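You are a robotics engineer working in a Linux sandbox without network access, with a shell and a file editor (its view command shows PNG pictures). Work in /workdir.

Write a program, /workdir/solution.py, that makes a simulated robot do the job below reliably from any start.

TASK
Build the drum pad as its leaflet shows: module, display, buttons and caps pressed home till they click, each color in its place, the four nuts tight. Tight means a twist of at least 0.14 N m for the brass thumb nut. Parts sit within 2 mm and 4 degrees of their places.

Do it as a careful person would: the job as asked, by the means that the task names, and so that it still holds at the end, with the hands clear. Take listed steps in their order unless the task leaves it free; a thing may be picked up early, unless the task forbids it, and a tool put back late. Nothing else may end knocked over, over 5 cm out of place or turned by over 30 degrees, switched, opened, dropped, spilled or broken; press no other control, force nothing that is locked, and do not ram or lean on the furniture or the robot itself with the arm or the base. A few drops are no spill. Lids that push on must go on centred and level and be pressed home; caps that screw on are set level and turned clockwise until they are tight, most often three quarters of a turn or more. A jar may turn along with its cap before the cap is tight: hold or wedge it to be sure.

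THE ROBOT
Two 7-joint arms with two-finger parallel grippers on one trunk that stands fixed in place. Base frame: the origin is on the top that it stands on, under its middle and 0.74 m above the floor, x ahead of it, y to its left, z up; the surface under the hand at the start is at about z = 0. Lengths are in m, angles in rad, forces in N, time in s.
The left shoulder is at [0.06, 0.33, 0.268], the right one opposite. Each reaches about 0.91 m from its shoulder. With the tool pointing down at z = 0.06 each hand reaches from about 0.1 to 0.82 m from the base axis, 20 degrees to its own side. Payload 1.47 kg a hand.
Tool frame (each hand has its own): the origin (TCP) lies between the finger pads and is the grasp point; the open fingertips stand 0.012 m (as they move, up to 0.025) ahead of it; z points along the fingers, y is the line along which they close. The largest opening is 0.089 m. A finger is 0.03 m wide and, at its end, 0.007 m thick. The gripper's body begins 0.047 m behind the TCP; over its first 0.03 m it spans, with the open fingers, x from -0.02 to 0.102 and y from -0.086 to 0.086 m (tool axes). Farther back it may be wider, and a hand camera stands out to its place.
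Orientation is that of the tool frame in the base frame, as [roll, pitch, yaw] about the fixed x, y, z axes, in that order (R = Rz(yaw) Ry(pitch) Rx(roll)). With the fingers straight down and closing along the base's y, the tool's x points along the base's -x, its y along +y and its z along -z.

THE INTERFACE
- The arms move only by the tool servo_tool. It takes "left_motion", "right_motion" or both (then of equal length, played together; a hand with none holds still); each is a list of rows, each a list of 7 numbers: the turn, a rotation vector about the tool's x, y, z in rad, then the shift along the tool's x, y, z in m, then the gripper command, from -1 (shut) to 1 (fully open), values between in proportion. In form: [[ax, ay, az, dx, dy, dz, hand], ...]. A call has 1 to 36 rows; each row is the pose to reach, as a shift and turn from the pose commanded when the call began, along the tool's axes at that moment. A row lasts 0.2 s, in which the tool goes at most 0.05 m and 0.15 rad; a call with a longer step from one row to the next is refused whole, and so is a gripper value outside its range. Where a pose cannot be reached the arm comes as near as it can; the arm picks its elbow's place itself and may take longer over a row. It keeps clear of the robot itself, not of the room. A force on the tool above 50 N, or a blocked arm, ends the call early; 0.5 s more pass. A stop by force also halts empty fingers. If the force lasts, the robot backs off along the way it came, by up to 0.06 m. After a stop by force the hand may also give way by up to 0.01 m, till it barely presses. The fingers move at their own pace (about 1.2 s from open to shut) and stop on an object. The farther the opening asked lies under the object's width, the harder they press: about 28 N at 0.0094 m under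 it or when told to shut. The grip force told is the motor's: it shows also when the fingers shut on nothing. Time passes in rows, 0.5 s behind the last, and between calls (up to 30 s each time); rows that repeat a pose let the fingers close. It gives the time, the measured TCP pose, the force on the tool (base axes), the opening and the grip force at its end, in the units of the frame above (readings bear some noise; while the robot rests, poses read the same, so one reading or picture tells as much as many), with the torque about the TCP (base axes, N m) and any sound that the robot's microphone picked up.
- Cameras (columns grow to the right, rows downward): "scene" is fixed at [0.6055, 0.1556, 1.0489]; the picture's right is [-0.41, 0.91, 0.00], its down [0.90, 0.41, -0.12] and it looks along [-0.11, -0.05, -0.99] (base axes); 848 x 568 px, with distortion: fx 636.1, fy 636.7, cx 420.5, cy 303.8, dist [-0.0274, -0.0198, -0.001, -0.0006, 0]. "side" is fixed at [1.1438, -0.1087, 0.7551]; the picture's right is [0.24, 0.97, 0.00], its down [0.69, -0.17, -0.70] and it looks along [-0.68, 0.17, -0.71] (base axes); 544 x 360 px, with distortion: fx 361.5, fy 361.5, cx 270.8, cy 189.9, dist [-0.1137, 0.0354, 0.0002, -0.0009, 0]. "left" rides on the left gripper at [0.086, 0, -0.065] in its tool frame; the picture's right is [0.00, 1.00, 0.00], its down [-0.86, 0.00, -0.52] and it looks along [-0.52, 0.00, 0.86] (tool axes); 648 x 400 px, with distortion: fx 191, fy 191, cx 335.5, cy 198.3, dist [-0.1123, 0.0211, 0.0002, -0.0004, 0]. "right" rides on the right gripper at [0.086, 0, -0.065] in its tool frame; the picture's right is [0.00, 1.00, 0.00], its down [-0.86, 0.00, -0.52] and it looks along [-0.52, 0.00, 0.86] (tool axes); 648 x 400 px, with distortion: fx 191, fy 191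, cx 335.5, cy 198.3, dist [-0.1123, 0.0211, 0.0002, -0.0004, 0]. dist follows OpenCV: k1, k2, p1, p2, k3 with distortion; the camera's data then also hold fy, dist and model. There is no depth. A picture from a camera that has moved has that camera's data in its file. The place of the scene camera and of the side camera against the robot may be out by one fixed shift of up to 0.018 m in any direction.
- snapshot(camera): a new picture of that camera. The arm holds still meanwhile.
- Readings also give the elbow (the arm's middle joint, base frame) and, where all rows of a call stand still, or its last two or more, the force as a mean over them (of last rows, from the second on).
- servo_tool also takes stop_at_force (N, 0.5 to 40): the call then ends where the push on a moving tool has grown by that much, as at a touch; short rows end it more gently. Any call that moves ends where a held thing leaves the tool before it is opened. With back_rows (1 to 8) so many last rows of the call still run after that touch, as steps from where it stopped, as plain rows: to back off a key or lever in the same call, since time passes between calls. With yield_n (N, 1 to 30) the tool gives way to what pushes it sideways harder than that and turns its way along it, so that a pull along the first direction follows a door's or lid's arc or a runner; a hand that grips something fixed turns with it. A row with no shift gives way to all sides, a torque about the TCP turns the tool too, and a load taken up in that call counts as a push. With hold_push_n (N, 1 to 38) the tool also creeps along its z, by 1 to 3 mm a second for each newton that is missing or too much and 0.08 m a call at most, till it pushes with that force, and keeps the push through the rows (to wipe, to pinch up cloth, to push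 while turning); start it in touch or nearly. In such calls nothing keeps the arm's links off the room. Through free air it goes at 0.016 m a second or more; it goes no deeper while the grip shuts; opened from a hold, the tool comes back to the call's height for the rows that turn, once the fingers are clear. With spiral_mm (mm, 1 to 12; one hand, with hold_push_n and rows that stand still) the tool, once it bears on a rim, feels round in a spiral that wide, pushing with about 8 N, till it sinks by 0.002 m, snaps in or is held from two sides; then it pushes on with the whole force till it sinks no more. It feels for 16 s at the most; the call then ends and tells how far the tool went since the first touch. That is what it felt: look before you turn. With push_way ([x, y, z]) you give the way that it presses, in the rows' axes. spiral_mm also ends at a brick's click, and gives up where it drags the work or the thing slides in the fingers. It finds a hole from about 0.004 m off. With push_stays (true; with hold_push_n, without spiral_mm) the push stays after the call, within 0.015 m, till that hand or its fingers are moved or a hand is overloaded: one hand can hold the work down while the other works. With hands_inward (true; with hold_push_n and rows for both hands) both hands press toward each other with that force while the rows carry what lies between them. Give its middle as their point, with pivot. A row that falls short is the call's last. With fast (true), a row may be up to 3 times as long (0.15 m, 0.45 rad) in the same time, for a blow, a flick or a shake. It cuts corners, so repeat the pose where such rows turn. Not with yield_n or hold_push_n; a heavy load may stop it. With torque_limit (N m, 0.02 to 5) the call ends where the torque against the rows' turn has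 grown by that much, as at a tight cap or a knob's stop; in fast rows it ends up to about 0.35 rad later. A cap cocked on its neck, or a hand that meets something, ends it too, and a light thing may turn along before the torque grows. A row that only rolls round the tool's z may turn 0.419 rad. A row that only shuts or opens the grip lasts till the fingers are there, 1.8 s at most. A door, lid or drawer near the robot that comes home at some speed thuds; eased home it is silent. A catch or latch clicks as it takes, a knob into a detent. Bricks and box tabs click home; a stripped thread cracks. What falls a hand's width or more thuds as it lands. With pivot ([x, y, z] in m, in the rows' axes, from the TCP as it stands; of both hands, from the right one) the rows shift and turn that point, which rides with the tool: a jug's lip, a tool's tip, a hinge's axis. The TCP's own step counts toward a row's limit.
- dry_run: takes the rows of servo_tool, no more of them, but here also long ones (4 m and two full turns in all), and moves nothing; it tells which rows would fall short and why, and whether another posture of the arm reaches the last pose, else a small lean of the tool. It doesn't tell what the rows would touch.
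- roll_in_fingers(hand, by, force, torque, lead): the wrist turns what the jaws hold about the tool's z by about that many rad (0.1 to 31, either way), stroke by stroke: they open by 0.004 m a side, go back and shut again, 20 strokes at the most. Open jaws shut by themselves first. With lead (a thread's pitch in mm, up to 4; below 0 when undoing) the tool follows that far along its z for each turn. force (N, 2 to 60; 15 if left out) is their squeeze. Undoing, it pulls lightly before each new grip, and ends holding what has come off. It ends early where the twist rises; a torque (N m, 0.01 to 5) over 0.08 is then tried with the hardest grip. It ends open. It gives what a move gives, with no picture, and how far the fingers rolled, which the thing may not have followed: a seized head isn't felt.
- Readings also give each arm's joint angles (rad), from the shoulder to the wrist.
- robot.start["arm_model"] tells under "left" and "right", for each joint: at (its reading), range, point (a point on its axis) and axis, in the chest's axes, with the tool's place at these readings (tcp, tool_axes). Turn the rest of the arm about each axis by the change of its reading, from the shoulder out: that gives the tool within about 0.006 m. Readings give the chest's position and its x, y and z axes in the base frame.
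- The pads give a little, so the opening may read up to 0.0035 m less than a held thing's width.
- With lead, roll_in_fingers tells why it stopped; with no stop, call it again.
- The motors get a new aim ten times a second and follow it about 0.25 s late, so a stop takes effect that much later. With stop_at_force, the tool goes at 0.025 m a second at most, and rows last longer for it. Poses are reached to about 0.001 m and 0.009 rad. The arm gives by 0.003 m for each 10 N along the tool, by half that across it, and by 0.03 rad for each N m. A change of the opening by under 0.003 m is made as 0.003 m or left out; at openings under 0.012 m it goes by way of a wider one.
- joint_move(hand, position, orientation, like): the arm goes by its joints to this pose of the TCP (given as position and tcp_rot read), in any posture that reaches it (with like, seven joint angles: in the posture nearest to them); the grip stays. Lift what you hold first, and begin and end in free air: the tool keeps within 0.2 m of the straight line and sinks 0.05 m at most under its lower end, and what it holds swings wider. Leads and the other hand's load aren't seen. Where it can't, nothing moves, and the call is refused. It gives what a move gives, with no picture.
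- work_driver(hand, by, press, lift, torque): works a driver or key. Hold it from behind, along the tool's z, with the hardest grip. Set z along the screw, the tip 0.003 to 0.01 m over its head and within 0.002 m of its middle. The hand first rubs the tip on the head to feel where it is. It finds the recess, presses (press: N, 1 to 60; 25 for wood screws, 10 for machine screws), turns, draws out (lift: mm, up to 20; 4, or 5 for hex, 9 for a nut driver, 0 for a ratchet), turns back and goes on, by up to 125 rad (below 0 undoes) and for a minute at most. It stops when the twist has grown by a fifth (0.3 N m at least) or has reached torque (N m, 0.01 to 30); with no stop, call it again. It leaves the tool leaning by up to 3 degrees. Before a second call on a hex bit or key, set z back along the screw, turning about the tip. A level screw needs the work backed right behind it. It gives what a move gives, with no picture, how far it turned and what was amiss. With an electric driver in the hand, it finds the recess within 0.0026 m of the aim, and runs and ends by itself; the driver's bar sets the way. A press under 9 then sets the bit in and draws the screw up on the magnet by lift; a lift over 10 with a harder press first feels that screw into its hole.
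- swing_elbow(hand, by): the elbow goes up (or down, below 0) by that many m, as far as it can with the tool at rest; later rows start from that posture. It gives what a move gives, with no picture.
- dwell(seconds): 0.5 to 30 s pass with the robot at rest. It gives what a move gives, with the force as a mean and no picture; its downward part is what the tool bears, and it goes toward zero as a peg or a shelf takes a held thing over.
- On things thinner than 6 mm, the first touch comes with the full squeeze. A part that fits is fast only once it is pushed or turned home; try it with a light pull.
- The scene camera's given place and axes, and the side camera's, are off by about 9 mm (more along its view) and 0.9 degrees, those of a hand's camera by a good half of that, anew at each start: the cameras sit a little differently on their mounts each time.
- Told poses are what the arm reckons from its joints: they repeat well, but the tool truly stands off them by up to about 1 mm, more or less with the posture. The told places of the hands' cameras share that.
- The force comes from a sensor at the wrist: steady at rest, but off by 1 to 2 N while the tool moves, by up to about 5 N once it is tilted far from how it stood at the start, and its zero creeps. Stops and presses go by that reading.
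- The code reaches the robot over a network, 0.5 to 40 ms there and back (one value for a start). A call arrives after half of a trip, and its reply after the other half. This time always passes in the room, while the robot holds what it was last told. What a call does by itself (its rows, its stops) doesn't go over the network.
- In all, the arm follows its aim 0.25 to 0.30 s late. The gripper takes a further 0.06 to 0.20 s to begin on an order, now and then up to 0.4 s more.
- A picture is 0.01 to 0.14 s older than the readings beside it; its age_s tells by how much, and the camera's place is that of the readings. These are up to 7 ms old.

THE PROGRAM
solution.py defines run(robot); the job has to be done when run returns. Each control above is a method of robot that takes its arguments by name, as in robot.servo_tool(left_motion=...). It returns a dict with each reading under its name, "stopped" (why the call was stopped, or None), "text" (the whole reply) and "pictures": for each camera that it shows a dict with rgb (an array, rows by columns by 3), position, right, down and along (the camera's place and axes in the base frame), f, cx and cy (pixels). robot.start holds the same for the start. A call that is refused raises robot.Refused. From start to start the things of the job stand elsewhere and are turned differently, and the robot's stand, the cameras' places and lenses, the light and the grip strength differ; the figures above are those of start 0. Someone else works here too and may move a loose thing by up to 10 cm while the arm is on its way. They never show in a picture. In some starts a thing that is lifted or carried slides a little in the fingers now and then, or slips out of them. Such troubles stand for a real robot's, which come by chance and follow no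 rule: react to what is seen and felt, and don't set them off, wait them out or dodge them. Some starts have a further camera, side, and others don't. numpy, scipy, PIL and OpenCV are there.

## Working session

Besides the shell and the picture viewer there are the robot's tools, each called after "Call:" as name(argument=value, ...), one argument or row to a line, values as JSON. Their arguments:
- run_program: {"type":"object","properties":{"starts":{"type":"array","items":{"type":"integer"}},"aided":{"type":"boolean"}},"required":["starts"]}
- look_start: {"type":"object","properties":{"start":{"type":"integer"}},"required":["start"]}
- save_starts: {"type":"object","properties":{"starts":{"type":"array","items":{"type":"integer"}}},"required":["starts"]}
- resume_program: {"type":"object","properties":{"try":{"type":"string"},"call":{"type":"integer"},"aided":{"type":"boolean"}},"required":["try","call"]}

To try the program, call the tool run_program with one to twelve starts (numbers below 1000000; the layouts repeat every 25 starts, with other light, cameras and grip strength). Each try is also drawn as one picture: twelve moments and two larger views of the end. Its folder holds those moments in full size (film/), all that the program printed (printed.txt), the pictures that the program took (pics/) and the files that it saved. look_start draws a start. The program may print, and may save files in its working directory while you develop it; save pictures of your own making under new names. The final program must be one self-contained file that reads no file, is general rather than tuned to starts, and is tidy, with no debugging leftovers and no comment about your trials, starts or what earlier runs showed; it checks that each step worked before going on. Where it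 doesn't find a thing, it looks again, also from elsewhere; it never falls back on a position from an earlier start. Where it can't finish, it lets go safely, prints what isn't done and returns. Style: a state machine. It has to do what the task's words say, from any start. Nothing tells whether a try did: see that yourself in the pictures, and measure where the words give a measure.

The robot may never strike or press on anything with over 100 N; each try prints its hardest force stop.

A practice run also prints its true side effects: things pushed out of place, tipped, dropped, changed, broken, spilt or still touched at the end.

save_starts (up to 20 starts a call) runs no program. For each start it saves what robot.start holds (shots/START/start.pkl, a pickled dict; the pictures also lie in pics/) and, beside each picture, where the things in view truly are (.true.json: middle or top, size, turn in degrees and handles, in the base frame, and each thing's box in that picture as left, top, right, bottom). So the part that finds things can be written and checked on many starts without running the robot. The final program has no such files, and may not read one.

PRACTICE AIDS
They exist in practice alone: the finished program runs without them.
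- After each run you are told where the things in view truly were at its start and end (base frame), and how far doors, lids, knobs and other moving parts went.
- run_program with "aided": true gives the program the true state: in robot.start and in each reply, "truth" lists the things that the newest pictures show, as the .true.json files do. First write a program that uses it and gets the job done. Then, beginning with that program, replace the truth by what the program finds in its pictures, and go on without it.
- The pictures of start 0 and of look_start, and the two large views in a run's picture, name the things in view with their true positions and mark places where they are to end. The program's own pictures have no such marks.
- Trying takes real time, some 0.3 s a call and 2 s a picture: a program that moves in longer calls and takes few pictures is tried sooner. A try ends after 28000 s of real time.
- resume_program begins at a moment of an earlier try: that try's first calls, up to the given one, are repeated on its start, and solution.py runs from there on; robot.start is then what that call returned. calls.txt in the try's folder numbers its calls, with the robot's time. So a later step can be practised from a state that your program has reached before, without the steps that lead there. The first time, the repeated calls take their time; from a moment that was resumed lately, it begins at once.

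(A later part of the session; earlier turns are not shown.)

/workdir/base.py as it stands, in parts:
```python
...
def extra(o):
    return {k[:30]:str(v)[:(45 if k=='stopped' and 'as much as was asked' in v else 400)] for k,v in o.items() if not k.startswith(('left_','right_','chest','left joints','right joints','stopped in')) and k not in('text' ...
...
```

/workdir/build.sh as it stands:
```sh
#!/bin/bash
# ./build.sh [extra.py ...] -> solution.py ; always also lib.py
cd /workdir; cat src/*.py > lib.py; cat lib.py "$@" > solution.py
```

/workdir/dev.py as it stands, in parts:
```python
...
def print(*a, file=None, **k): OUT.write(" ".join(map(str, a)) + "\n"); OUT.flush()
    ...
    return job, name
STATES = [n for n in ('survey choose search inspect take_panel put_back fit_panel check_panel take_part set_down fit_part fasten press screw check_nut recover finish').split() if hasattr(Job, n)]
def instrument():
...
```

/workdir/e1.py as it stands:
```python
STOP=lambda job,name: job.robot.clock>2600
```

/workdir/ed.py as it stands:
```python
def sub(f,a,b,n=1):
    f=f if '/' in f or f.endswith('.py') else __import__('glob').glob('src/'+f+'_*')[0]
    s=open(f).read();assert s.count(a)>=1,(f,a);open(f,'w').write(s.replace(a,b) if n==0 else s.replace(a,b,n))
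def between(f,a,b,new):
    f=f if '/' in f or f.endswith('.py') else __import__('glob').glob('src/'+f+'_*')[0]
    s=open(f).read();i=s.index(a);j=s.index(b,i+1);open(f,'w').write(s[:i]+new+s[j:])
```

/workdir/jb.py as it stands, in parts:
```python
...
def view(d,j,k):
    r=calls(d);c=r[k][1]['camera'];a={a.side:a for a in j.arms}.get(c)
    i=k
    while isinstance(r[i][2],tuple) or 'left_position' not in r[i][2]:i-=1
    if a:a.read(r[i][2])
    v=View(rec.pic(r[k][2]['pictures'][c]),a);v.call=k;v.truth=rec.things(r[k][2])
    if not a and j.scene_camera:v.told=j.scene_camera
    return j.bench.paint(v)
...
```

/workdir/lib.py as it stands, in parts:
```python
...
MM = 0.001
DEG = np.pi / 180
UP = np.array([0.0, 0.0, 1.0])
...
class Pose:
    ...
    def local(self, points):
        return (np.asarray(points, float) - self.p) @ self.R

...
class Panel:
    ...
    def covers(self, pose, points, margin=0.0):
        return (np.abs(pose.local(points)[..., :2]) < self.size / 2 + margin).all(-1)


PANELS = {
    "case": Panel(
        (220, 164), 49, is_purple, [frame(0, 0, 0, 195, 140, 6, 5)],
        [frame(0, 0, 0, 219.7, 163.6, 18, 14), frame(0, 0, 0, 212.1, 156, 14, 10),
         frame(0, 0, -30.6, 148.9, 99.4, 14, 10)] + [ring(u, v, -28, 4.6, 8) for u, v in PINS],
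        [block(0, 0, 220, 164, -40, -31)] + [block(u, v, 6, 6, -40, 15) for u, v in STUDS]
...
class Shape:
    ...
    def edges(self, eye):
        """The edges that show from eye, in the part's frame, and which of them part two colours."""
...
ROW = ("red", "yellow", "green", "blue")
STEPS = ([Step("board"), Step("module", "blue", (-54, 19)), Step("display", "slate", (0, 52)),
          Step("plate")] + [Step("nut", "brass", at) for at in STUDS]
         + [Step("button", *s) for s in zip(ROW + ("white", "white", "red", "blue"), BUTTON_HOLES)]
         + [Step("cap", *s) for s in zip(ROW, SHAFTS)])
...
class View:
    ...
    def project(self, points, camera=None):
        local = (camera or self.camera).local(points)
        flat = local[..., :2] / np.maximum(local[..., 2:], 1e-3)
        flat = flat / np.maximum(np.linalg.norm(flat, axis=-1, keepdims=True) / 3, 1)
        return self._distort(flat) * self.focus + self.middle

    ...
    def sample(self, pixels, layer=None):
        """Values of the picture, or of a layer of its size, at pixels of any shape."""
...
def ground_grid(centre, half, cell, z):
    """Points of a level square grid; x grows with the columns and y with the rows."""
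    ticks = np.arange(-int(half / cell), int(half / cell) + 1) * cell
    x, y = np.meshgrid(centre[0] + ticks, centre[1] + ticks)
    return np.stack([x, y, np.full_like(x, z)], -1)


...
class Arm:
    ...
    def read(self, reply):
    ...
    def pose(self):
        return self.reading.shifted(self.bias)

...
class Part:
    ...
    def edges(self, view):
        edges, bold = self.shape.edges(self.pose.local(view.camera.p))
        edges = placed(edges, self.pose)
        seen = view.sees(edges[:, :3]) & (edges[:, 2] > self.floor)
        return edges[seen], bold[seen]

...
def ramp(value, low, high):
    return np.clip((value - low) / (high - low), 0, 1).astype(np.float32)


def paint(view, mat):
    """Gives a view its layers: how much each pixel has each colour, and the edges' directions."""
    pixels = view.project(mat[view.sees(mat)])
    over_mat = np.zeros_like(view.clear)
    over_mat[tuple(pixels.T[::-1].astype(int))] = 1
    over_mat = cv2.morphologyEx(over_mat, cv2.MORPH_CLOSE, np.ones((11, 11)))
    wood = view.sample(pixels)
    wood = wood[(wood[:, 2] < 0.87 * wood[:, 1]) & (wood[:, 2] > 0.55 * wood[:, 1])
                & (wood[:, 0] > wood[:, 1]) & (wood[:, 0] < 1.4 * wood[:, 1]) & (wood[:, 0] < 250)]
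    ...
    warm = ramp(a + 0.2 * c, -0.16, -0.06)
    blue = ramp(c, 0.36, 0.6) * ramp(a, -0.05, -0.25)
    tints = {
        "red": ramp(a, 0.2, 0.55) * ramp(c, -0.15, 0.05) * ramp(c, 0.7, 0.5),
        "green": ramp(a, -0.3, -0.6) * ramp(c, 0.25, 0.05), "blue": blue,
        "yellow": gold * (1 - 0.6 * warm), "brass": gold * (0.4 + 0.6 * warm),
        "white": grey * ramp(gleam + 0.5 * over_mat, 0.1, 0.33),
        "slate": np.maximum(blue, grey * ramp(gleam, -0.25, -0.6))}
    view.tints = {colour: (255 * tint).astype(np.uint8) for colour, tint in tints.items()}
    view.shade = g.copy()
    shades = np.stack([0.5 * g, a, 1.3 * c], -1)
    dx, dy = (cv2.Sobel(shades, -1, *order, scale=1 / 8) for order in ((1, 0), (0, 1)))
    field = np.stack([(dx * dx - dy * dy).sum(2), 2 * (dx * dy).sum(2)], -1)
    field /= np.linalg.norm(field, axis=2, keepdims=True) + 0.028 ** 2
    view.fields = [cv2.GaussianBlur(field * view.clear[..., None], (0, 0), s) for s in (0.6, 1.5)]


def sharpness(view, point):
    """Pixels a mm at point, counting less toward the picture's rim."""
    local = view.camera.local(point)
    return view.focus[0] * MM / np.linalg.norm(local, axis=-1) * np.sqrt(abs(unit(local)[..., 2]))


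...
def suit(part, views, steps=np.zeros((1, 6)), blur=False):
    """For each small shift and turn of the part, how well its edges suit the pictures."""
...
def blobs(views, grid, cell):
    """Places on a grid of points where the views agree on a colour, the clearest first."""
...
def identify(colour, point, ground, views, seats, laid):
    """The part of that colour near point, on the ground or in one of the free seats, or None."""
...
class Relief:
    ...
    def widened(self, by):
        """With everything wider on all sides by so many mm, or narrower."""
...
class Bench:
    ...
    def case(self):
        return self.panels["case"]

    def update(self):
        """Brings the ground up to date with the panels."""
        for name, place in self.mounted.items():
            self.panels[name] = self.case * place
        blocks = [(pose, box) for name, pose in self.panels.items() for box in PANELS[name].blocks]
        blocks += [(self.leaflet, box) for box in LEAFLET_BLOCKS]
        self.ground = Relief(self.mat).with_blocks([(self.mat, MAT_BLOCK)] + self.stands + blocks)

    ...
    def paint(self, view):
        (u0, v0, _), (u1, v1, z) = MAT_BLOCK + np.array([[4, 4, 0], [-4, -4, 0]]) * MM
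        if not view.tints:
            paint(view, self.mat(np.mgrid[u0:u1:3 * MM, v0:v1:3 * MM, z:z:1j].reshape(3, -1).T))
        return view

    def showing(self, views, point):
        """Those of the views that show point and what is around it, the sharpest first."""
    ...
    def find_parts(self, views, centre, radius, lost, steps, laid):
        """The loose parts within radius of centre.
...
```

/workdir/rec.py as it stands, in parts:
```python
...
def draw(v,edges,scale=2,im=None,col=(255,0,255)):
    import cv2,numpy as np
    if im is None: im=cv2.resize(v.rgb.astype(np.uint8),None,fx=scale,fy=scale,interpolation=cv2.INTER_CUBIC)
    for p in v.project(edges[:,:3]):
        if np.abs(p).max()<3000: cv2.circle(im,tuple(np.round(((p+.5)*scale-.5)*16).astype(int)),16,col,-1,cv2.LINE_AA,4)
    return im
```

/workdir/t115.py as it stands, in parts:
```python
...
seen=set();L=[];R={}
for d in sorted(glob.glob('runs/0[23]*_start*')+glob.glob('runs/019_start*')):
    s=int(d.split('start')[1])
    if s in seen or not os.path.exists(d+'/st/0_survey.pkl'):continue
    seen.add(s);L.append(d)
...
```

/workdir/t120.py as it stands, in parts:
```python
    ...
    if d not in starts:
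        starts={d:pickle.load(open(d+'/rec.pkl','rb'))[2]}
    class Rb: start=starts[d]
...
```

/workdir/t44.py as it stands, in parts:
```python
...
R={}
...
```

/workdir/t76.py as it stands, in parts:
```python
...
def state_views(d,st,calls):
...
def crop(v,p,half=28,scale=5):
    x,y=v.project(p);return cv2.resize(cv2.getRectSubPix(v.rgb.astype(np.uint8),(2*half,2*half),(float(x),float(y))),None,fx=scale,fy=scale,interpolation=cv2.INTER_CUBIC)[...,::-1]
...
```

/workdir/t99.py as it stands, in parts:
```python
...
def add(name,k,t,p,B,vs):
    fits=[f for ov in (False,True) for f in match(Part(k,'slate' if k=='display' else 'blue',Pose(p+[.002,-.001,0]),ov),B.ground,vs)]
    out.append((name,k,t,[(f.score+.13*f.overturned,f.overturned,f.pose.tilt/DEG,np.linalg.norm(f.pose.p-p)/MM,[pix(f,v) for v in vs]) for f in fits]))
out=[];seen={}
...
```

Call:
run_program(
  starts=[205,207,208,209,210,211,212,213,216,223],
  aided=true,
)

```text
start 205: the program ran to its end; ended at 1252 s after 814 calls; force stops 0; side effects: none; picture: runs/039_start205/film.png
truly, at the start (base frame, m): encoder board middle [0.448, 0.175, 0.045], turned 90.0 degrees; face plate middle [0.465, -0.41, 0.025], turned 90.0 degrees; controller module middle [0.615, -0.26, 0.016], turned -70.0 degrees; round display middle [0.623, 0.136, 0.019], turned -66.0 degrees; brass thumb nut middle [0.667, -0.22, 0.016], turned 114.0 degrees; brass thumb nut middle [0.594, -0.154, 0.016], turned -66.0 degrees; brass thumb nut middle [0.549, 0.027, 0.016], turned 137.0 degrees; brass thumb nut middle [0.619, -0.077, 0.016], turned 37.0 degrees; arcade button middle [0.636, 0.072, 0.022], turned -34.0 degrees; arcade button middle [0.617, -0.035, 0.022], turned -51.0 degrees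; arcade button middle [0.58, 0.265, 0.028], turned 90.0 degrees; arcade button middle [0.477, 0.049, 0.023], turned 16.0 degrees; arcade button middle [0.658, 0.267, 0.023], turned 160.0 degrees; arcade button middle [0.614, 0.195, 0.023], turned -40.0 degrees; arcade button middle [0.556, 0.076, 0.023], turned -166.0 degrees; arcade button middle [0.686, -0.018, 0.017], turned 28.0 degrees
truly, at the end (base frame, m): encoder board middle [0.483, -0.11, 0.045], turned 89.0 degrees; face plate middle [0.483, -0.11, 0.051], turned 90.0 degrees; controller module middle [0.464, -0.164, 0.034], turned 89.0 degrees; round display middle [0.431, -0.109, 0.041], turned 90.0 degrees; brass thumb nut middle [0.556, -0.01, 0.059], turned 108.0 degrees; brass thumb nut middle [0.412, -0.01, 0.059], turned -42.0 degrees; brass thumb nut middle [0.555, -0.21, 0.059], turned 34.0 degrees; brass thumb nut middle [0.411, -0.21, 0.059], turned -50.0 degrees; arcade button middle [0.533, -0.086, 0.045], turned 57.0 degrees; arcade button middle [0.491, -0.134, 0.045], turned 73.0 degrees; arcade button middle [0.491, -0.086, 0.045], turned 45.0 degrees; arcade button middle [0.491, -0.038, 0.045], turned -90.0 degrees; arcade button middle [0.532, -0.182, 0.045], turned -5.0 degrees; arcade button middle [0.533, -0.134, 0.045], turned -81.0 degrees; arcade button middle [0.49, -0.182, 0.045], turned -120.0 degrees; arcade button middle [0.533, -0.038, 0.045], turned 49.0 degrees

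start 207: the program ran to its end; ended at 1264 s after 838 calls; force stops 0; side effects: none; picture: runs/039_start207/film.png
truly, at the start (base frame, m): encoder board middle [0.448, 0.175, 0.045], turned 90.0 degrees; face plate middle [0.465, -0.41, 0.025], turned 90.0 degrees; controller module middle [0.658, 0.023, 0.016], turned 89.0 degrees; round display middle [0.63, 0.215, 0.019], turned 92.0 degrees; brass thumb nut middle [0.67, -0.421, 0.016], turned 12.0 degrees; brass thumb nut middle [0.541, -0.247, 0.016], turned -106.0 degrees; brass thumb nut middle [0.67, -0.032, 0.016], turned -85.0 degrees; brass thumb nut middle [0.615, -0.224, 0.016], turned 100.0 degrees; arcade button middle [0.557, 0.149, 0.022], turned 149.0 degrees; arcade button middle [0.567, 0.21, 0.022], turned 46.0 degrees; arcade button middle [0.58, 0.265, 0.028], turned 90.0 degrees; arcade button middle [0.468, 0.055, 0.023], turned 60.0 degrees; arcade button middle [0.645, 0.265, 0.028], turned 90.0 degrees; arcade button middle [0.521, 0.035, 0.023], turned 145.0 degrees; arcade button middle [0.571, 0.043, 0.023], turned 69.0 degrees; arcade button middle [0.548, 0.098, 0.023], turned 157.0 degrees
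truly, at the end (base frame, m): encoder board middle [0.486, -0.111, 0.045], turned 90.0 degrees; face plate middle [0.486, -0.11, 0.051], turned 90.0 degrees; controller module middle [0.467, -0.165, 0.033], turned 89.0 degrees; round display middle [0.434, -0.111, 0.041], turned 90.0 degrees; brass thumb nut middle [0.557, -0.011, 0.059], turned 17.0 degrees; brass thumb nut middle [0.413, -0.211, 0.059], turned 163.0 degrees; brass thumb nut middle [0.557, -0.211, 0.059], turned -110.0 degrees; brass thumb nut middle [0.413, -0.011, 0.059], turned 114.0 degrees; arcade button middle [0.536, -0.086, 0.045], turned 45.0 degrees; arcade button middle [0.494, -0.134, 0.045], turned 11.0 degrees; arcade button middle [0.494, -0.086, 0.045], turned 45.0 degrees; arcade button middle [0.536, -0.038, 0.045], turned -70.0 degrees; arcade button middle [0.536, -0.182, 0.045], turned 45.0 degrees; arcade button middle [0.536, -0.134, 0.045], turned 18.0 degrees; arcade button middle [0.494, -0.182, 0.045], turned 176.0 degrees; arcade button middle [0.494, -0.038, 0.045], turned -100.0 degrees

start 208: the program ran to its end; ended at 1267 s after 855 calls; force stops 0; side effects: none; picture: runs/039_start208/film.png
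truly, at the start (base frame, m): encoder board middle [0.448, 0.275, 0.045], turned 90.0 degrees; face plate middle [0.465, -0.31, 0.025], turned 90.0 degrees; controller module middle [0.582, -0.197, 0.016], turned -115.0 degrees; round display middle [0.627, -0.082, 0.019], turned -158.0 degrees; brass thumb nut middle [0.577, -0.332, 0.016], turned -7.0 degrees; brass thumb nut middle [0.524, -0.157, 0.016], turned 89.0 degrees; brass thumb nut middle [0.545, 0.156, 0.016], turned -3.0 degrees; brass thumb nut middle [0.605, -0.013, 0.016], turned 17.0 degrees; arcade button middle [0.574, 0.213, 0.022], turned 78.0 degrees; arcade button middle [0.599, 0.048, 0.023], turned -46.0 degrees; arcade button middle [0.584, 0.371, 0.023], turned -41.0 degrees; arcade button middle [0.645, 0.185, 0.028], turned 90.0 degrees; arcade button middle [0.686, 0.325, 0.018], turned 25.0 degrees; arcade button middle [0.58, 0.305, 0.028], turned 90.0 degrees; arcade button middle [0.501, 0.147, 0.023], turned 71.0 degrees; arcade button middle [0.66, 0.247, 0.023], turned -141.0 degrees
truly, at the end (base frame, m): encoder board middle [0.486, -0.009, 0.045], turned 89.0 degrees; face plate middle [0.486, -0.009, 0.051], turned 90.0 degrees; controller module middle [0.466, -0.063, 0.033], turned 89.0 degrees; round display middle [0.434, -0.008, 0.041], turned 91.0 degrees; brass thumb nut middle [0.557, -0.11, 0.059], turned -66.0 degrees; brass thumb nut middle [0.415, 0.091, 0.059], turned 113.0 degrees; brass thumb nut middle [0.559, 0.09, 0.059], turned -42.0 degrees; brass thumb nut middle [0.413, -0.109, 0.059], turned -49.0 degrees; arcade button middle [0.494, -0.081, 0.045], turned 31.0 degrees; arcade button middle [0.494, -0.033, 0.045], turned 46.0 degrees; arcade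 button middle [0.494, 0.015, 0.045], turned -9.0 degrees; arcade button middle [0.495, 0.063, 0.045], turned 75.0 degrees; arcade button middle [0.536, -0.034, 0.045], turned 28.0 degrees; arcade button middle [0.536, -0.082, 0.045], turned 60.0 degrees; arcade button middle [0.536, 0.014, 0.045], turned -115.0 degrees; arcade button middle [0.537, 0.062, 0.045], turned -122.0 degrees

start 209: the program ran to its end; ended at 1474 s after 995 calls; force stops 0; side effects: none; picture: runs/039_start209/film.png
truly, at the start (base frame, m): encoder board middle [0.193, 0.158, 0.045], turned 135.0 degrees; face plate middle [0.619, -0.244, 0.025], turned 135.0 degrees; controller module middle [0.664, -0.019, 0.016], turned -138.0 degrees; round display middle [0.435, 0.196, 0.019], turned -59.0 degrees; brass thumb nut middle [0.657, -0.107, 0.016], turned 8.0 degrees; brass thumb nut middle [0.721, -0.073, 0.016], turned 46.0 degrees; brass thumb nut middle [0.517, 0.113, 0.016], turned 135.0 degrees; brass thumb nut middle [0.322, 0.089, 0.016], turned -149.0 degrees; arcade button middle [0.307, 0.23, 0.028], turned 135.0 degrees; arcade button middle [0.337, 0.371, 0.013], turned 60.0 degrees; arcade button middle [0.223, 0.315, 0.028], turned 135.0 degrees; arcade button middle [0.346, 0.12, 0.023], turned -76.0 degrees; arcade button middle [0.288, 0.366, 0.022], turned -23.0 degrees; arcade button middle [0.378, 0.253, 0.023], turned -18.0 degrees; arcade button middle [0.339, 0.183, 0.023], turned -41.0 degrees; arcade button middle [0.387, 0.157, 0.023], turned -10.0 degrees
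truly, at the end (base frame, m): encoder board middle [0.423, -0.017, 0.045], turned 134.0 degrees; face plate middle [0.423, -0.017, 0.051], turned 135.0 degrees; controller module middle [0.447, -0.069, 0.033], turned 135.0 degrees; round display middle [0.386, -0.053, 0.041], turned 136.0 degrees; brass thumb nut middle [0.301, 0.003, 0.059], turned 21.0 degrees; brass thumb nut middle [0.442, -0.139, 0.059], turned -14.0 degrees; brass thumb nut middle [0.404, 0.104, 0.059], turned 123.0 degrees; brass thumb nut middle [0.544, -0.038, 0.059], turned 164.0 degrees; arcade button middle [0.48, -0.063, 0.045], turned 120.0 degrees; arcade button middle [0.446, -0.028, 0.045], turned -8.0 degrees; arcade button middle [0.412, 0.006, 0.045], turned 65.0 degrees; arcade button middle [0.379, 0.04, 0.045], turned -87.0 degrees; arcade button middle [0.51, -0.033, 0.045], turned 22.0 degrees; arcade button middle [0.476, 0.001, 0.045], turned 2.0 degrees; arcade button middle [0.442, 0.035, 0.045], turned 29.0 degrees; arcade button middle [0.408, 0.069, 0.045], turned -91.0 degrees

start 210: the program ran to its end; ended at 1213 s after 812 calls; force stops 0; side effects: none; picture: runs/039_start210/film.png
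truly, at the start (base frame, m): encoder board middle [0.448, 0.275, 0.045], turned 90.0 degrees; face plate middle [0.465, -0.31, 0.025], turned 90.0 degrees; controller module middle [0.682, -0.142, 0.014], turned -158.0 degrees; round display middle [0.481, -0.153, 0.019], turned 131.0 degrees; brass thumb nut middle [0.666, -0.185, 0.016], turned -76.0 degrees; brass thumb nut middle [0.592, -0.225, 0.016], turned -169.0 degrees; brass thumb nut middle [0.603, -0.005, 0.016], turned 141.0 degrees; brass thumb nut middle [0.614, 0.093, 0.016], turned 175.0 degrees; arcade button middle [0.577, 0.207, 0.022], turned 37.0 degrees; arcade button middle [0.645, 0.305, 0.028], turned 90.0 degrees; arcade button middle [0.58, 0.365, 0.028], turned 90.0 degrees; arcade button middle [0.555, 0.137, 0.023], turned 31.0 degrees; arcade button middle [0.645, 0.365, 0.028], turned 90.0 degrees; arcade button middle [0.58, 0.305, 0.028], turned 90.0 degrees; arcade button middle [0.641, 0.159, 0.023], turned -104.0 degrees; arcade button middle [0.657, 0.063, 0.023], turned -128.0 degrees
truly, at the end (base frame, m): encoder board middle [0.485, -0.009, 0.045], turned 90.0 degrees; face plate middle [0.484, -0.009, 0.051], turned 90.0 degrees; controller module middle [0.465, -0.063, 0.032], turned 90.0 degrees; round display middle [0.433, -0.009, 0.041], turned 90.0 degrees; brass thumb nut middle [0.413, 0.091, 0.059], turned -53.0 degrees; brass thumb nut middle [0.556, -0.11, 0.059], turned -175.0 degrees; brass thumb nut middle [0.412, -0.109, 0.059], turned 70.0 degrees; brass thumb nut middle [0.557, 0.09, 0.059], turned 142.0 degrees; arcade button middle [0.492, -0.081, 0.045], turned -102.0 degrees; arcade button middle [0.492, -0.033, 0.045], turned 45.0 degrees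; arcade button middle [0.492, 0.015, 0.045], turned 45.0 degrees; arcade button middle [0.535, 0.063, 0.045], turned -98.0 degrees; arcade button middle [0.534, -0.033, 0.045], turned 45.0 degrees; arcade button middle [0.534, -0.081, 0.045], turned 60.0 degrees; arcade button middle [0.534, 0.015, 0.045], turned 66.0 degrees; arcade button middle [0.493, 0.063, 0.045], turned 61.0 degrees

start 211: the program ran to its end; ended at 1275 s after 824 calls; force stops 0; side effects: none; picture: runs/039_start211/film.png
truly, at the start (base frame, m): encoder board middle [0.448, 0.175, 0.045], turned 90.0 degrees; face plate middle [0.465, -0.41, 0.025], turned 90.0 degrees; controller module middle [0.624, -0.378, 0.016], turned -73.0 degrees; round display middle [0.655, -0.086, 0.019], turned 23.0 degrees; brass thumb nut middle [0.62, -0.01, 0.016], turned 5.0 degrees; brass thumb nut middle [0.598, -0.099, 0.016], turned -72.0 degrees; brass thumb nut middle [0.528, 0.029, 0.016], turned 15.0 degrees; brass thumb nut middle [0.67, 0.027, 0.016], turned 68.0 degrees; arcade button middle [0.569, 0.154, 0.022], turned 176.0 degrees; arcade button middle [0.645, 0.205, 0.028], turned 90.0 degrees; arcade button middle [0.58, 0.265, 0.028], turned 90.0 degrees; arcade button middle [0.622, 0.06, 0.022], turned 10.0 degrees; arcade button middle [0.651, 0.26, 0.023], turned 93.0 degrees; arcade button middle [0.56, 0.21, 0.023], turned 129.0 degrees; arcade button middle [0.551, 0.072, 0.023], turned 71.0 degrees; arcade button middle [0.657, 0.106, 0.023], turned -97.0 degrees
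truly, at the end (base frame, m): encoder board middle [0.485, -0.112, 0.045], turned 89.0 degrees; face plate middle [0.486, -0.111, 0.051], turned 88.0 degrees; controller module middle [0.465, -0.165, 0.033], turned 88.0 degrees; round display middle [0.433, -0.11, 0.041], turned 90.0 degrees; brass thumb nut middle [0.56, -0.013, 0.059], turned -34.0 degrees; brass thumb nut middle [0.554, -0.213, 0.059], turned -77.0 degrees; brass thumb nut middle [0.416, -0.01, 0.059], turned -43.0 degrees; brass thumb nut middle [0.41, -0.21, 0.059], turned -137.0 degrees; arcade button middle [0.536, -0.089, 0.045], turned 12.0 degrees; arcade button middle [0.493, -0.136, 0.045], turned 44.0 degrees; arcade button middle [0.494, -0.088, 0.045], turned 36.0 degrees; arcade button middle [0.495, -0.04, 0.045], turned 0.0 degrees; arcade button middle [0.534, -0.185, 0.045], turned -14.0 degrees; arcade button middle [0.535, -0.137, 0.045], turned 19.0 degrees; arcade button middle [0.492, -0.184, 0.045], turned -105.0 degrees; arcade button middle [0.537, -0.041, 0.045], turned -142.0 degrees

start 212: the program ran to its end; ended at 1378 s after 799 calls; force stops 0; side effects: none; picture: runs/039_start212/film.png
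truly, at the start (base frame, m): encoder board middle [0.193, 0.087, 0.045], turned 135.0 degrees; face plate middle [0.619, -0.314, 0.025], turned 135.0 degrees; controller module middle [0.672, -0.052, 0.012], turned 146.0 degrees; round display middle [0.463, 0.108, 0.019], turned 95.0 degrees; brass thumb nut middle [0.646, -0.157, 0.016], turned 157.0 degrees; brass thumb nut middle [0.615, -0.115, 0.016], turned -134.0 degrees; brass thumb nut middle [0.543, 0.07, 0.01], turned -180.0 degrees; brass thumb nut middle [0.521, -0.034, 0.016], turned 96.0 degrees; arcade button middle [0.497, 0.002, 0.022], turned -16.0 degrees; arcade button middle [0.365, 0.227, 0.023], turned 52.0 degrees; arcade button middle [0.238, 0.288, 0.023], turned 136.0 degrees; arcade button middle [0.291, 0.135, 0.023], turned -56.0 degrees; arcade button middle [0.308, 0.314, 0.017], turned 42.0 degrees; arcade button middle [0.33, 0.052, 0.023], turned 180.0 degrees; arcade button middle [0.438, 0.175, 0.018], turned 60.0 degrees; arcade button middle [0.586, -0.026, 0.023], turned -107.0 degrees
truly, at the end (base frame, m): encoder board middle [0.418, -0.089, 0.045], turned 135.0 degrees; face plate middle [0.417, -0.088, 0.051], turned 134.0 degrees; controller module middle [0.442, -0.141, 0.033], turned 134.0 degrees; round display middle [0.381, -0.125, 0.041], turned 135.0 degrees; brass thumb nut middle [0.539, -0.11, 0.059], turned 128.0 degrees; brass thumb nut middle [0.296, -0.067, 0.059], turned -138.0 degrees; brass thumb nut middle [0.436, -0.21, 0.059], turned -92.0 degrees; brass thumb nut middle [0.399, 0.033, 0.059], turned 73.0 degrees; arcade button middle [0.497, 0.002, 0.022], turned -18.0 degrees; arcade button middle [0.365, 0.227, 0.023], turned 52.0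 degrees; arcade button middle [0.238, 0.288, 0.023], turned 136.0 degrees; arcade button middle [0.291, 0.135, 0.023], turned -57.0 degrees; arcade button middle [0.31, 0.313, 0.017], turned 11.0 degrees; arcade button middle [0.33, 0.052, 0.023], turned -180.0 degrees; arcade button middle [0.473, -0.134, 0.045], turned -2.0 degrees; arcade button middle [0.586, -0.026, 0.023], turned -108.0 degrees

start 213: the program ran to its end; ended at 1193 s after 808 calls; force stops 0; side effects: none; picture: runs/039_start213/film.png
truly, at the start (base frame, m): encoder board middle [0.448, 0.075, 0.045], turned 90.0 degrees; face plate middle [0.465, -0.51, 0.025], turned 90.0 degrees; controller module middle [0.597, -0.295, 0.016], turned 89.0 degrees; round display middle [0.601, -0.095, 0.019], turned -43.0 degrees; brass thumb nut middle [0.554, -0.361, 0.016], turned -81.0 degrees; brass thumb nut middle [0.496, -0.374, 0.016], turned 96.0 degrees; brass thumb nut middle [0.606, -0.233, 0.016], turned 14.0 degrees; brass thumb nut middle [0.659, -0.345, 0.016], turned -79.0 degrees; arcade button middle [0.462, -0.063, 0.022], turned -153.0 degrees; arcade button middle [0.662, -0.19, 0.022], turned 152.0 degrees; arcade button middle [0.58, 0.165, 0.028], turned 90.0 degrees; arcade button middle [0.645, -0.015, 0.028], turned 90.0 degrees; arcade button middle [0.627, 0.18, 0.023], turned 91.0 degrees; arcade button middle [0.58, 0.105, 0.028], turned 90.0 degrees; arcade button middle [0.563, 0.019, 0.023], turned -127.0 degrees; arcade button middle [0.651, -0.074, 0.023], turned -153.0 degrees
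truly, at the end (base frame, m): encoder board middle [0.486, -0.214, 0.045], turned 89.0 degrees; face plate middle [0.486, -0.214, 0.051], turned 89.0 degrees; controller module middle [0.466, -0.267, 0.033], turned 89.0 degrees; round display middle [0.434, -0.213, 0.041], turned 89.0 degrees; brass thumb nut middle [0.416, -0.112, 0.059], turned -157.0 degrees; brass thumb nut middle [0.56, -0.116, 0.059], turned 158.0 degrees; brass thumb nut middle [0.556, -0.316, 0.059], turned -8.0 degrees; brass thumb nut middle [0.412, -0.312, 0.059], turned -89.0 degrees; arcade button middle [0.537, -0.191, 0.045], turned -108.0 degrees; arcade button middle [0.494, -0.238, 0.045], turned -106.0 degrees; arcade button middle [0.495, -0.19, 0.045], turned 59.0 degrees; arcade button middle [0.496, -0.142, 0.045], turned 74.0 degrees; arcade button middle [0.536, -0.239, 0.045], turned 16.0 degrees; arcade button middle [0.535, -0.287, 0.045], turned 44.0 degrees; arcade button middle [0.493, -0.286, 0.045], turned 6.0 degrees; arcade button middle [0.538, -0.143, 0.045], turned -86.0 degrees

start 216: the program ran to its end; ended at 1547 s after 1026 calls; force stops 0; side effects: none; picture: runs/039_start216/film.png
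truly, at the start (base frame, m): encoder board middle [0.448, 0.275, 0.045], turned 90.0 degrees; face plate middle [0.465, -0.31, 0.025], turned 90.0 degrees; controller module middle [0.509, -0.158, 0.016], turned -11.0 degrees; round display middle [0.649, 0.121, 0.019], turned -5.0 degrees; brass thumb nut middle [0.632, 0.028, 0.016], turned 0.0 degrees; brass thumb nut middle [0.642, -0.309, 0.016], turned -178.0 degrees; brass thumb nut middle [0.587, -0.148, 0.016], turned 71.0 degrees; brass thumb nut middle [0.694, 0.011, 0.009], turned -81.0 degrees; arcade button middle [0.526, 0.139, 0.022], turned -49.0 degrees; arcade button middle [0.645, 0.305, 0.028], turned 90.0 degrees; arcade button middle [0.556, 0.359, 0.023], turned 104.0 degrees; arcade button middle [0.685, 0.172, 0.018], turned 0.0 degrees; arcade button middle [0.621, 0.37, 0.023], turned -157.0 degrees; arcade button middle [0.672, 0.239, 0.023], turned -75.0 degrees; arcade button middle [0.592, 0.178, 0.023], turned 63.0 degrees; arcade button middle [0.595, 0.114, 0.023], turned 169.0 degrees
truly, at the end (base frame, m): encoder board middle [0.486, -0.011, 0.045], turned 89.0 degrees; face plate middle [0.486, -0.012, 0.051], turned 89.0 degrees; controller module middle [0.467, -0.065, 0.033], turned 89.0 degrees; round display middle [0.434, -0.011, 0.041], turned 89.0 degrees; brass thumb nut middle [0.559, 0.088, 0.059], turned -42.0 degrees; brass thumb nut middle [0.556, -0.112, 0.059], turned -165.0 degrees; brass thumb nut middle [0.416, 0.09, 0.059], turned 138.0 degrees; brass thumb nut middle [0.412, -0.11, 0.059], turned 103.0 degrees; arcade button middle [0.493, -0.084, 0.045], turned 65.0 degrees; arcade button middle [0.494, -0.036, 0.045], turned -71.0 degrees;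 arcade button middle [0.495, 0.012, 0.045], turned 55.0 degrees; arcade button middle [0.496, 0.06, 0.045], turned 25.0 degrees; arcade button middle [0.535, -0.084, 0.045], turned -153.0 degrees; arcade button middle [0.536, -0.037, 0.045], turned 27.0 degrees; arcade button middle [0.537, 0.011, 0.045], turned 45.0 degrees; arcade button middle [0.538, 0.059, 0.045], turned 104.0 degrees

start 223: the program ran to its end; ended at 1608 s after 1075 calls; force stops 0; side effects: none; picture: runs/039_start223/film.png
truly, at the start (base frame, m): encoder board middle [0.448, 0.175, 0.045], turned 90.0 degrees; face plate middle [0.465, -0.41, 0.025], turned 90.0 degrees; controller module middle [0.669, -0.273, 0.016], turned -75.0 degrees; round display middle [0.665, 0.032, 0.019], turned -111.0 degrees; brass thumb nut middle [0.562, -0.27, 0.016], turned -128.0 degrees; brass thumb nut middle [0.589, -0.401, 0.016], turned -17.0 degrees; brass thumb nut middle [0.541, 0.14, 0.016], turned 173.0 degrees; brass thumb nut middle [0.646, 0.158, 0.016], turned -3.0 degrees; arcade button middle [0.562, 0.204, 0.022], turned -166.0 degrees; arcade button middle [0.597, 0.009, 0.022], turned -128.0 degrees; arcade button middle [0.56, 0.258, 0.022], turned 66.0 degrees; arcade button middle [0.546, 0.033, 0.023], turned 162.0 degrees; arcade button middle [0.664, 0.273, 0.022], turned 3.0 degrees; arcade button middle [0.614, 0.102, 0.023], turned 168.0 degrees; arcade button middle [0.548, 0.095, 0.023], turned 129.0 degrees; arcade button middle [0.672, 0.091, 0.021], turned -70.0 degrees
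truly, at the end (base frame, m): encoder board middle [0.486, -0.112, 0.045], turned 89.0 degrees; face plate middle [0.487, -0.111, 0.051], turned 89.0 degrees; controller module middle [0.467, -0.166, 0.033], turned 90.0 degrees; round display middle [0.434, -0.111, 0.041], turned 89.0 degrees; brass thumb nut middle [0.559, -0.012, 0.059], turned -62.0 degrees; brass thumb nut middle [0.415, -0.011, 0.059], turned 4.0 degrees; brass thumb nut middle [0.557, -0.212, 0.059], turned 56.0 degrees; brass thumb nut middle [0.413, -0.211, 0.059], turned 93.0 degrees; arcade button middle [0.494, -0.183, 0.045], turned 34.0 degrees; arcade button middle [0.494, -0.135, 0.045], turned -153.0 degrees; arcade button middle [0.495, -0.087, 0.045], turned -99.0 degrees; arcade button middle [0.495, -0.039, 0.045], turned -99.0 degrees; arcade button middle [0.536, -0.136, 0.045], turned -100.0 degrees; arcade button middle [0.536, -0.184, 0.045], turned 44.0 degrees; arcade button middle [0.537, -0.088, 0.045], turned 23.0 degrees; arcade button middle [0.537, -0.04, 0.045], turned 58.0 degrees
```

```bash
cd /workdir; ./sm 39 | cut -c1-140 | grep -v "held thing left"
```

```text
== runs/039_start205 All done. | END 1252.0 real 2866 rss 369 0
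#203 fit_part brass nut(100,72): it doesn't sit in the fingers as it should
== runs/039_start207 All done. | END 1263.6 real 2897 rss 377 0
#428 take_part red button(-72,-8): the fingers didn't close on it as they should
== runs/039_start208 All done. | END 1267.4 real 2804 rss 378 0
#575 search red button(24,-50)
== runs/039_start209 All done. | END 1473.7 real 3230 rss 379 0
#182 hops 7 slate display(0,52)
#947 hops 2 green cap(38,52)
== runs/039_start210 All done. | END 1213.3 real 2892 rss 363 0

== runs/039_start211 All done. | END 1275.3 real 2955 rss 371 0

== runs/039_start212 Not done: the yellow button at (-24, -8), the green button at (24, -8) | END 1377.6 real 2964 rss 364 11
#467 search yellow button(-24,-8)
#502 search yellow button(-24,-8): it is nowhere to be seen
#505 search yellow button(-24,-8)
#537 search yellow button(-24,-8): it is nowhere to be seen
#540 search yellow button(-24,-8)
#573 search yellow button(-24,-8): it is nowhere to be seen
#576 search yellow button(-24,-8)
#608 search yellow button(-24,-8): it is nowhere to be seen
#611 search yellow button(-24,-8)
#643 search yellow button(-24,-8): it is nowhere to be seen
#648 search yellow button(-24,-8)
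#680 search yellow button(-24,-8): it is nowhere to be seen
#684 search yellow button(-24,-8)
#716 search yellow button(-24,-8): it is nowhere to be seen
#721 search yellow button(-24,-8)
#755 search yellow button(-24,-8): it is nowhere to be seen
#760 search yellow button(-24,-8)
#794 search yellow button(-24,-8): it is nowhere to be seen
== runs/039_start213 All done. | END 1192.8 real 2815 rss 372 0
#250 hops 3 brass nut(100,72)
== runs/039_start216 All done. | END 1547.2 real 3248 rss 378 0
#38 survey board: the left camera's pictures don't agree
#503 fit_part yellow button(-24,-8): it left the fingers
#506 search yellow button(-24,-8)
#753 fit_part red button(24,-50): it left the fingers
#756 search red button(24,-50)
== runs/039_start223 All done. | END 1607.8 real 3356 rss 377 0
#125 hops 2 slate display(0,52)
#158 hops 2 plate
#309 fit_part brass nut(100,-72): it left the fingers
#312 search brass nut(100,-72)
#998 fit_part blue cap(72,52): it left the fingers
#1001 search blue cap(72,52)
```

```bash
cd /workdir && cat > t129.py <<'E'
from t76 import *
d='runs/039_start212'
job,V=state_views(d,'467_search.pkl',range(467,503));V[0].told=job.scene_camera;b=job.bench
print([(p.kind,p.colour,round(p.score,2),(p.pose.p/MM).round()[:2].tolist()) for p in b.loose])
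V=[b.paint(v) for v in V]
T={tuple(t['centre']):t for v in V for t in v.truth if 'button' in t['name']}
grid=ground_grid(b.case.p,0.67,3*MM,0);grid[...,2]=b.ground.widened(-4)(grid)+9*MM
steps=[s for s in job.todo if s.kind=='button'];seats={s:b.case*s.place for s in steps}
for rise,c,pt in blobs(V,grid,3*MM):
    if c in('yellow','brass') and abs(b.mat.local(pt)[0])<.58 and -.26<b.mat.local(pt)[1]<.24 and not PANELS['case'].covers(b.case,pt):
        sh=b.showing(V,pt);part=len(sh)>1 and identify(c,pt,b.ground,sh,seats,None)
        print(c,round(rise,2),(pt/MM).round(),len(sh),part and (part.kind,round(part.score,2),round(part.pose.tilt/DEG),(part.pose.p/MM).round()))
im=V[0].rgb.astype(np.uint8)
for p in b.loose:im=rec.draw(V[0],p.edges(V[0])[0],1,im)
cv2.imwrite('v/a.png',im[...,::-1])
E
python3 t129.py; grep -n "parts\|survey" runs/039_start212/out.txt | head
```

```text
[('cap', 'green', 0.87, [696.0, -98.0]), ('cap', 'blue', 0.86, [686.0, -224.0]), ('button', 'blue', 0.77, [586.0, -26.0]), ('button', 'red', 0.76, [497.0, 2.0]), ('cap', 'red', 0.75, [760.0, -127.0]), ('cap', 'yellow', 0.72, [730.0, -247.0]), ('button', 'white', 0.6, [329.0, 52.0]), ('button', 'green', 0.53, [238.0, 288.0]), ('button', 'blue', 0.44, [291.0, 135.0]), ('button', 'white', 0.43, [307.0, 317.0])]
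yellow 0.67 [ 731. -247.   18.] 4 ('cap', 0.68, 0, array([ 730., -246.,   18.]))
brass 0.49 [ 731. -241.   18.] 4 ('nut', np.float32(0.38), 0, array([ 730., -247.,   16.]))
brass 0.49 [ 728. -250.   18.] 4 ('nut', np.float32(0.38), 0, array([ 730., -247.,   15.]))
brass 0.4 [353. 224.  18.] 5 None
yellow 0.39 [356. 233.  18.] 5 ('button', 0.24, 84, array([365., 228.,  23.]))
brass 0.36 [ 389. -382.  162.] 1 False
brass 0.27 [ 422. -229.   18.] 3 None
brass 0.23 [ 332. -322.  162.] 1 False
brass 0.21 [ 404. -247.    9.] 5 None
1:STATE #0 0.0 survey the board wall 0
77:  parts 17 bias [array([0. , 0. , 0.6]), array([-0.3,  0.4,  0.4])]
```

View /workdir/v/a.png

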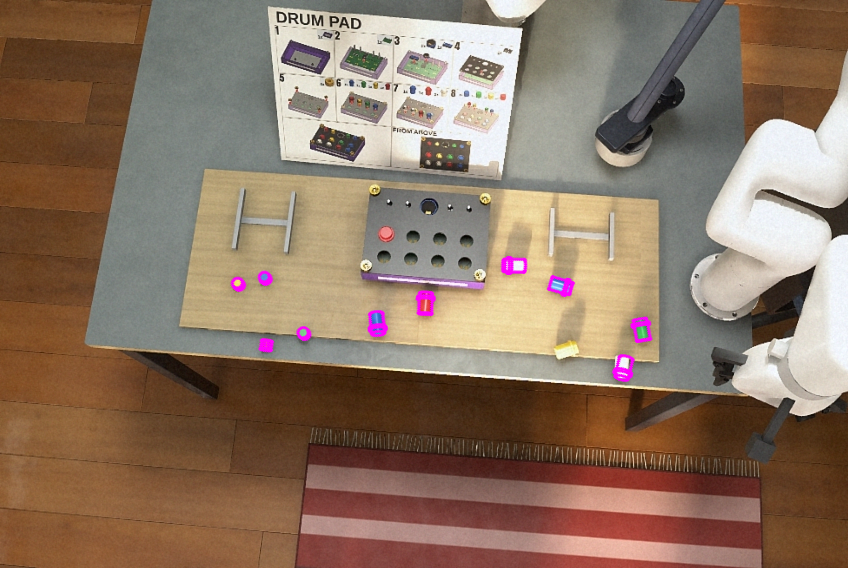

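```bash
cd /workdir && cat > t130.py <<'E'
from t76 import *
d='runs/039_start212'
job,V=state_views(d,'467_search.pkl',range(467,503));V[0].told=job.scene_camera;b=job.bench
V=[b.paint(v) for v in V];p=np.array([.365,.227,.023]);sh=b.showing(V,p)
part=identify('yellow',p,b.ground,sh,{},None)
print([(v.call,round(float(sharpness(v,p)),2),round(float(suit(part,[v])[0]),2),v.sample(v.project(p[None]+UP*.008))[0].round().tolist(),v.sample(v.project(p[None]+[-.03,0,-.014]))[0].round().tolist()) for v in sh])
def cr(v,layer):
    w=copy.copy(v);w.rgb=np.dstack([layer]*3);return crop(w,p,36,3)
cv2.imwrite('v/a.png',np.vstack([np.hstack([crop(v,p,36,3) for v in sh]),np.hstack([cr(v,v.tints['yellow']) for v in sh])]))
E
python3 t130.py
```

```text
[(490, 0.88, 0.13, [255.0, 255.0, 252.0], [236.0, 212.0, 134.0]), (492, 0.88, 0.35, [254.0, 232.0, 79.0], [143.0, 116.0, 79.0]), (494, 0.58, 0.55, [255.0, 249.0, 96.0], [176.0, 154.0, 108.0]), (500, 0.56, 0.07, [252.0, 251.0, 183.0], [230.0, 195.0, 139.0]), (471, 0.55, 0.11, [242.0, 246.0, 206.0], [187.0, 160.0, 113.0])]
```

View /workdir/v/a.png

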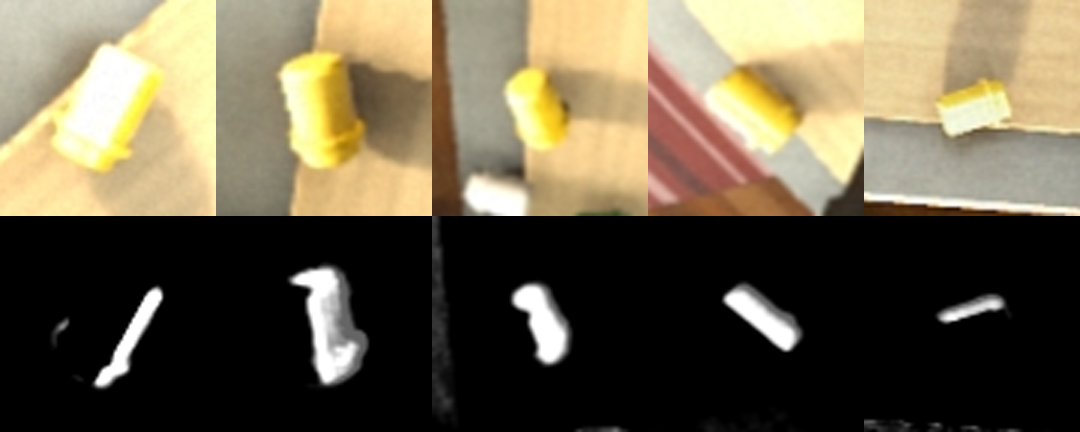

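```bash
cd /workdir; cat > p1.py <<'E'
from ed import *
sub('e','''def paint(view, mat):''','''def fill_glare(tints, rgb):
    """Gives each burnt-out patch of a picture the colour that shows at its fringe."""
    burnt = rgb[..., :2].min(2) > 238
    patches, _ = ndimage.label(ndimage.binary_dilation(burnt, iterations=2))
    for colour in ROW + ("brass",):
        shares = np.bincount(patches.ravel(), tints[colour].ravel()) / np.bincount(patches.ravel())
        fill = burnt * ramp(shares, 0.05, 0.15)[patches]
        tints[colour], tints["white"] = np.maximum(tints[colour], fill), tints["white"] * (1 - fill)


def paint(view, mat):''')
sub('e','''    view.tints = {colour: (255''','''    fill_glare(tints, rgb)
    view.tints = {colour: (255''')
E
python3 p1.py; ./build.sh dev.py e1.py; awk 'length>100' src/*.py; python3 t130.py
cat > t131.py <<'E'
from t76 import *
import glob,re,time
fg=fill_glare;seen=set();L=[];R={}
for d in sorted(glob.glob('runs/0[23]*_start*'),reverse=True):
    s=int(d.split('start')[1])
    if s in seen or not os.path.exists(d+'/st/0_survey.pkl') or int(d[5:8])<28:continue
    seen.add(s);L.append(d)
def load(d):
    f=open(d+'/rec.pkl','rb');o=[]
    for _ in range(130):
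        try:o.append(pickle.load(f))
        except Exception:break
    return o
rec.load=load
for d in L[int(sys.argv[1])::2]:
    S=re.findall(r'STATE #(\d+) \S+ (\w+)',open(d+'/out.txt').read());k=[n for _,n in S].index('take_panel');a,e=int(S[k-1][0]),int(S[k][0])
    for name in sys.argv[2:]:
        fill_glare=fg if name!='old' else lambda *a:0
        job,V=state_views(d,'%d_take_panel.pkl'%e,range(a,e+1));V[0].told=job.scene_camera;b=job.bench
        V=[b.paint(v) for v in V];F=b.find_parts(V,b.case.p,.62,(),[],None)
        R.setdefault(d[5:],{})[name]=[(p.kind,p.colour,float(p.score),float(p.lead),p.pose.p,p.pose.tilt) for p in F]
        R[d[5:]]['truth']=[t for v in V for t in v.truth]
    pickle.dump(R,open('o131_%s.pkl'%sys.argv[1],'wb'))
E
export OMP_NUM_THREADS=1; nohup sh -c "python3 t131.py 0 old new > o1.txt 2>&1 & python3 t131.py 1 old new > o2.txt 2>&1; wait; touch done131" >/dev/null 2>&1 &
```

```text
[(490, 0.88, 0.13, [255.0, 255.0, 252.0], [236.0, 212.0, 134.0]), (492, 0.88, 0.57, [254.0, 232.0, 79.0], [143.0, 116.0, 79.0]), (494, 0.58, 0.78, [255.0, 249.0, 96.0], [176.0, 154.0, 108.0]), (500, 0.56, 0.36, [252.0, 251.0, 183.0], [230.0, 195.0, 139.0]), (471, 0.55, 0.22, [242.0, 246.0, 206.0], [187.0, 160.0, 113.0])]
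```

View /workdir/v/a.png

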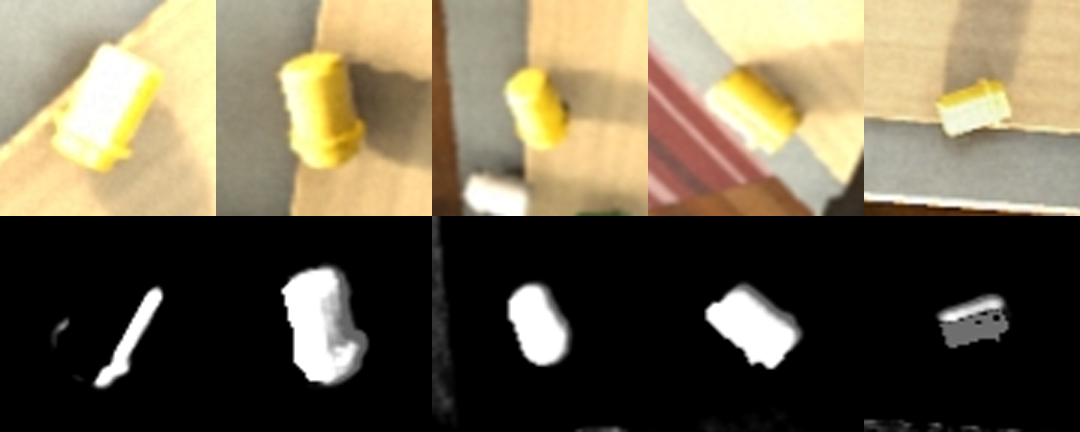

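```bash
cd /workdir && cat > t132.py <<'E'
import pickle,numpy as np,collections,sys
from lib import STEPS,apart
R={};[R.update(pickle.load(open('o131_%d.pkl'%k,'rb'))) for k in(0,1)];print(len(R))
for name in sys.argv[1:]:
    S=collections.defaultdict(list);low=[];extra=[]
    for d,r in R.items():
        W=[(s.kind,s.colour) for s in STEPS if s.colour]
        for k,c,sc,lead,p,tilt in sorted(r[name],key=lambda x:-x[2]):
            if (k,c) in W:
                W.remove((k,c));S[k,c].append(sc)
                if sc<.38:low.append((d,k,c,round(sc,2)))
            else:extra.append((d,k,c,round(sc,2)))
        low+=[(d,k,c,'MISSING') for k,c in W]
    print(name,' '.join('%s %s %.2f/%.2f;'%(c[:3],k[:3],min(v),np.median(v)) for (k,c),v in sorted(S.items())))
    print('  low',low);print('  extra',extra)
E
for i in $(seq 57); do [ -f done131 ] && break; sleep 10; done; cat o1.txt o2.txt | tail -3; python3 t132.py old new
```

```text
12
old blu but 0.44/0.67; gre but 0.53/0.85; red but 0.56/0.68; whi but 0.43/0.61; yel but 0.39/0.58; blu cap 0.65/0.82; gre cap 0.70/0.82; red cap 0.60/0.76; yel cap 0.57/0.71; sla dis 0.41/0.46; blu mod 0.60/0.71; bra nut 0.40/0.66;
  low []
  extra [('039_start209', 'button', 'white', 0.27), ('039_start212', 'button', 'white', 0.29), ('039_start212', 'button', 'white', 0.28)]
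new blu but 0.44/0.67; gre but 0.53/0.85; red but 0.56/0.68; whi but 0.43/0.61; yel but 0.39/0.58; blu cap 0.65/0.82; gre cap 0.70/0.82; red cap 0.60/0.76; yel cap 0.57/0.71; sla dis 0.41/0.46; blu mod 0.60/0.71; bra nut 0.40/0.66;
  low []
  extra [('039_start209', 'button', 'white', 0.27), ('039_start212', 'button', 'white', 0.29), ('039_start212', 'button', 'white', 0.28)]
```

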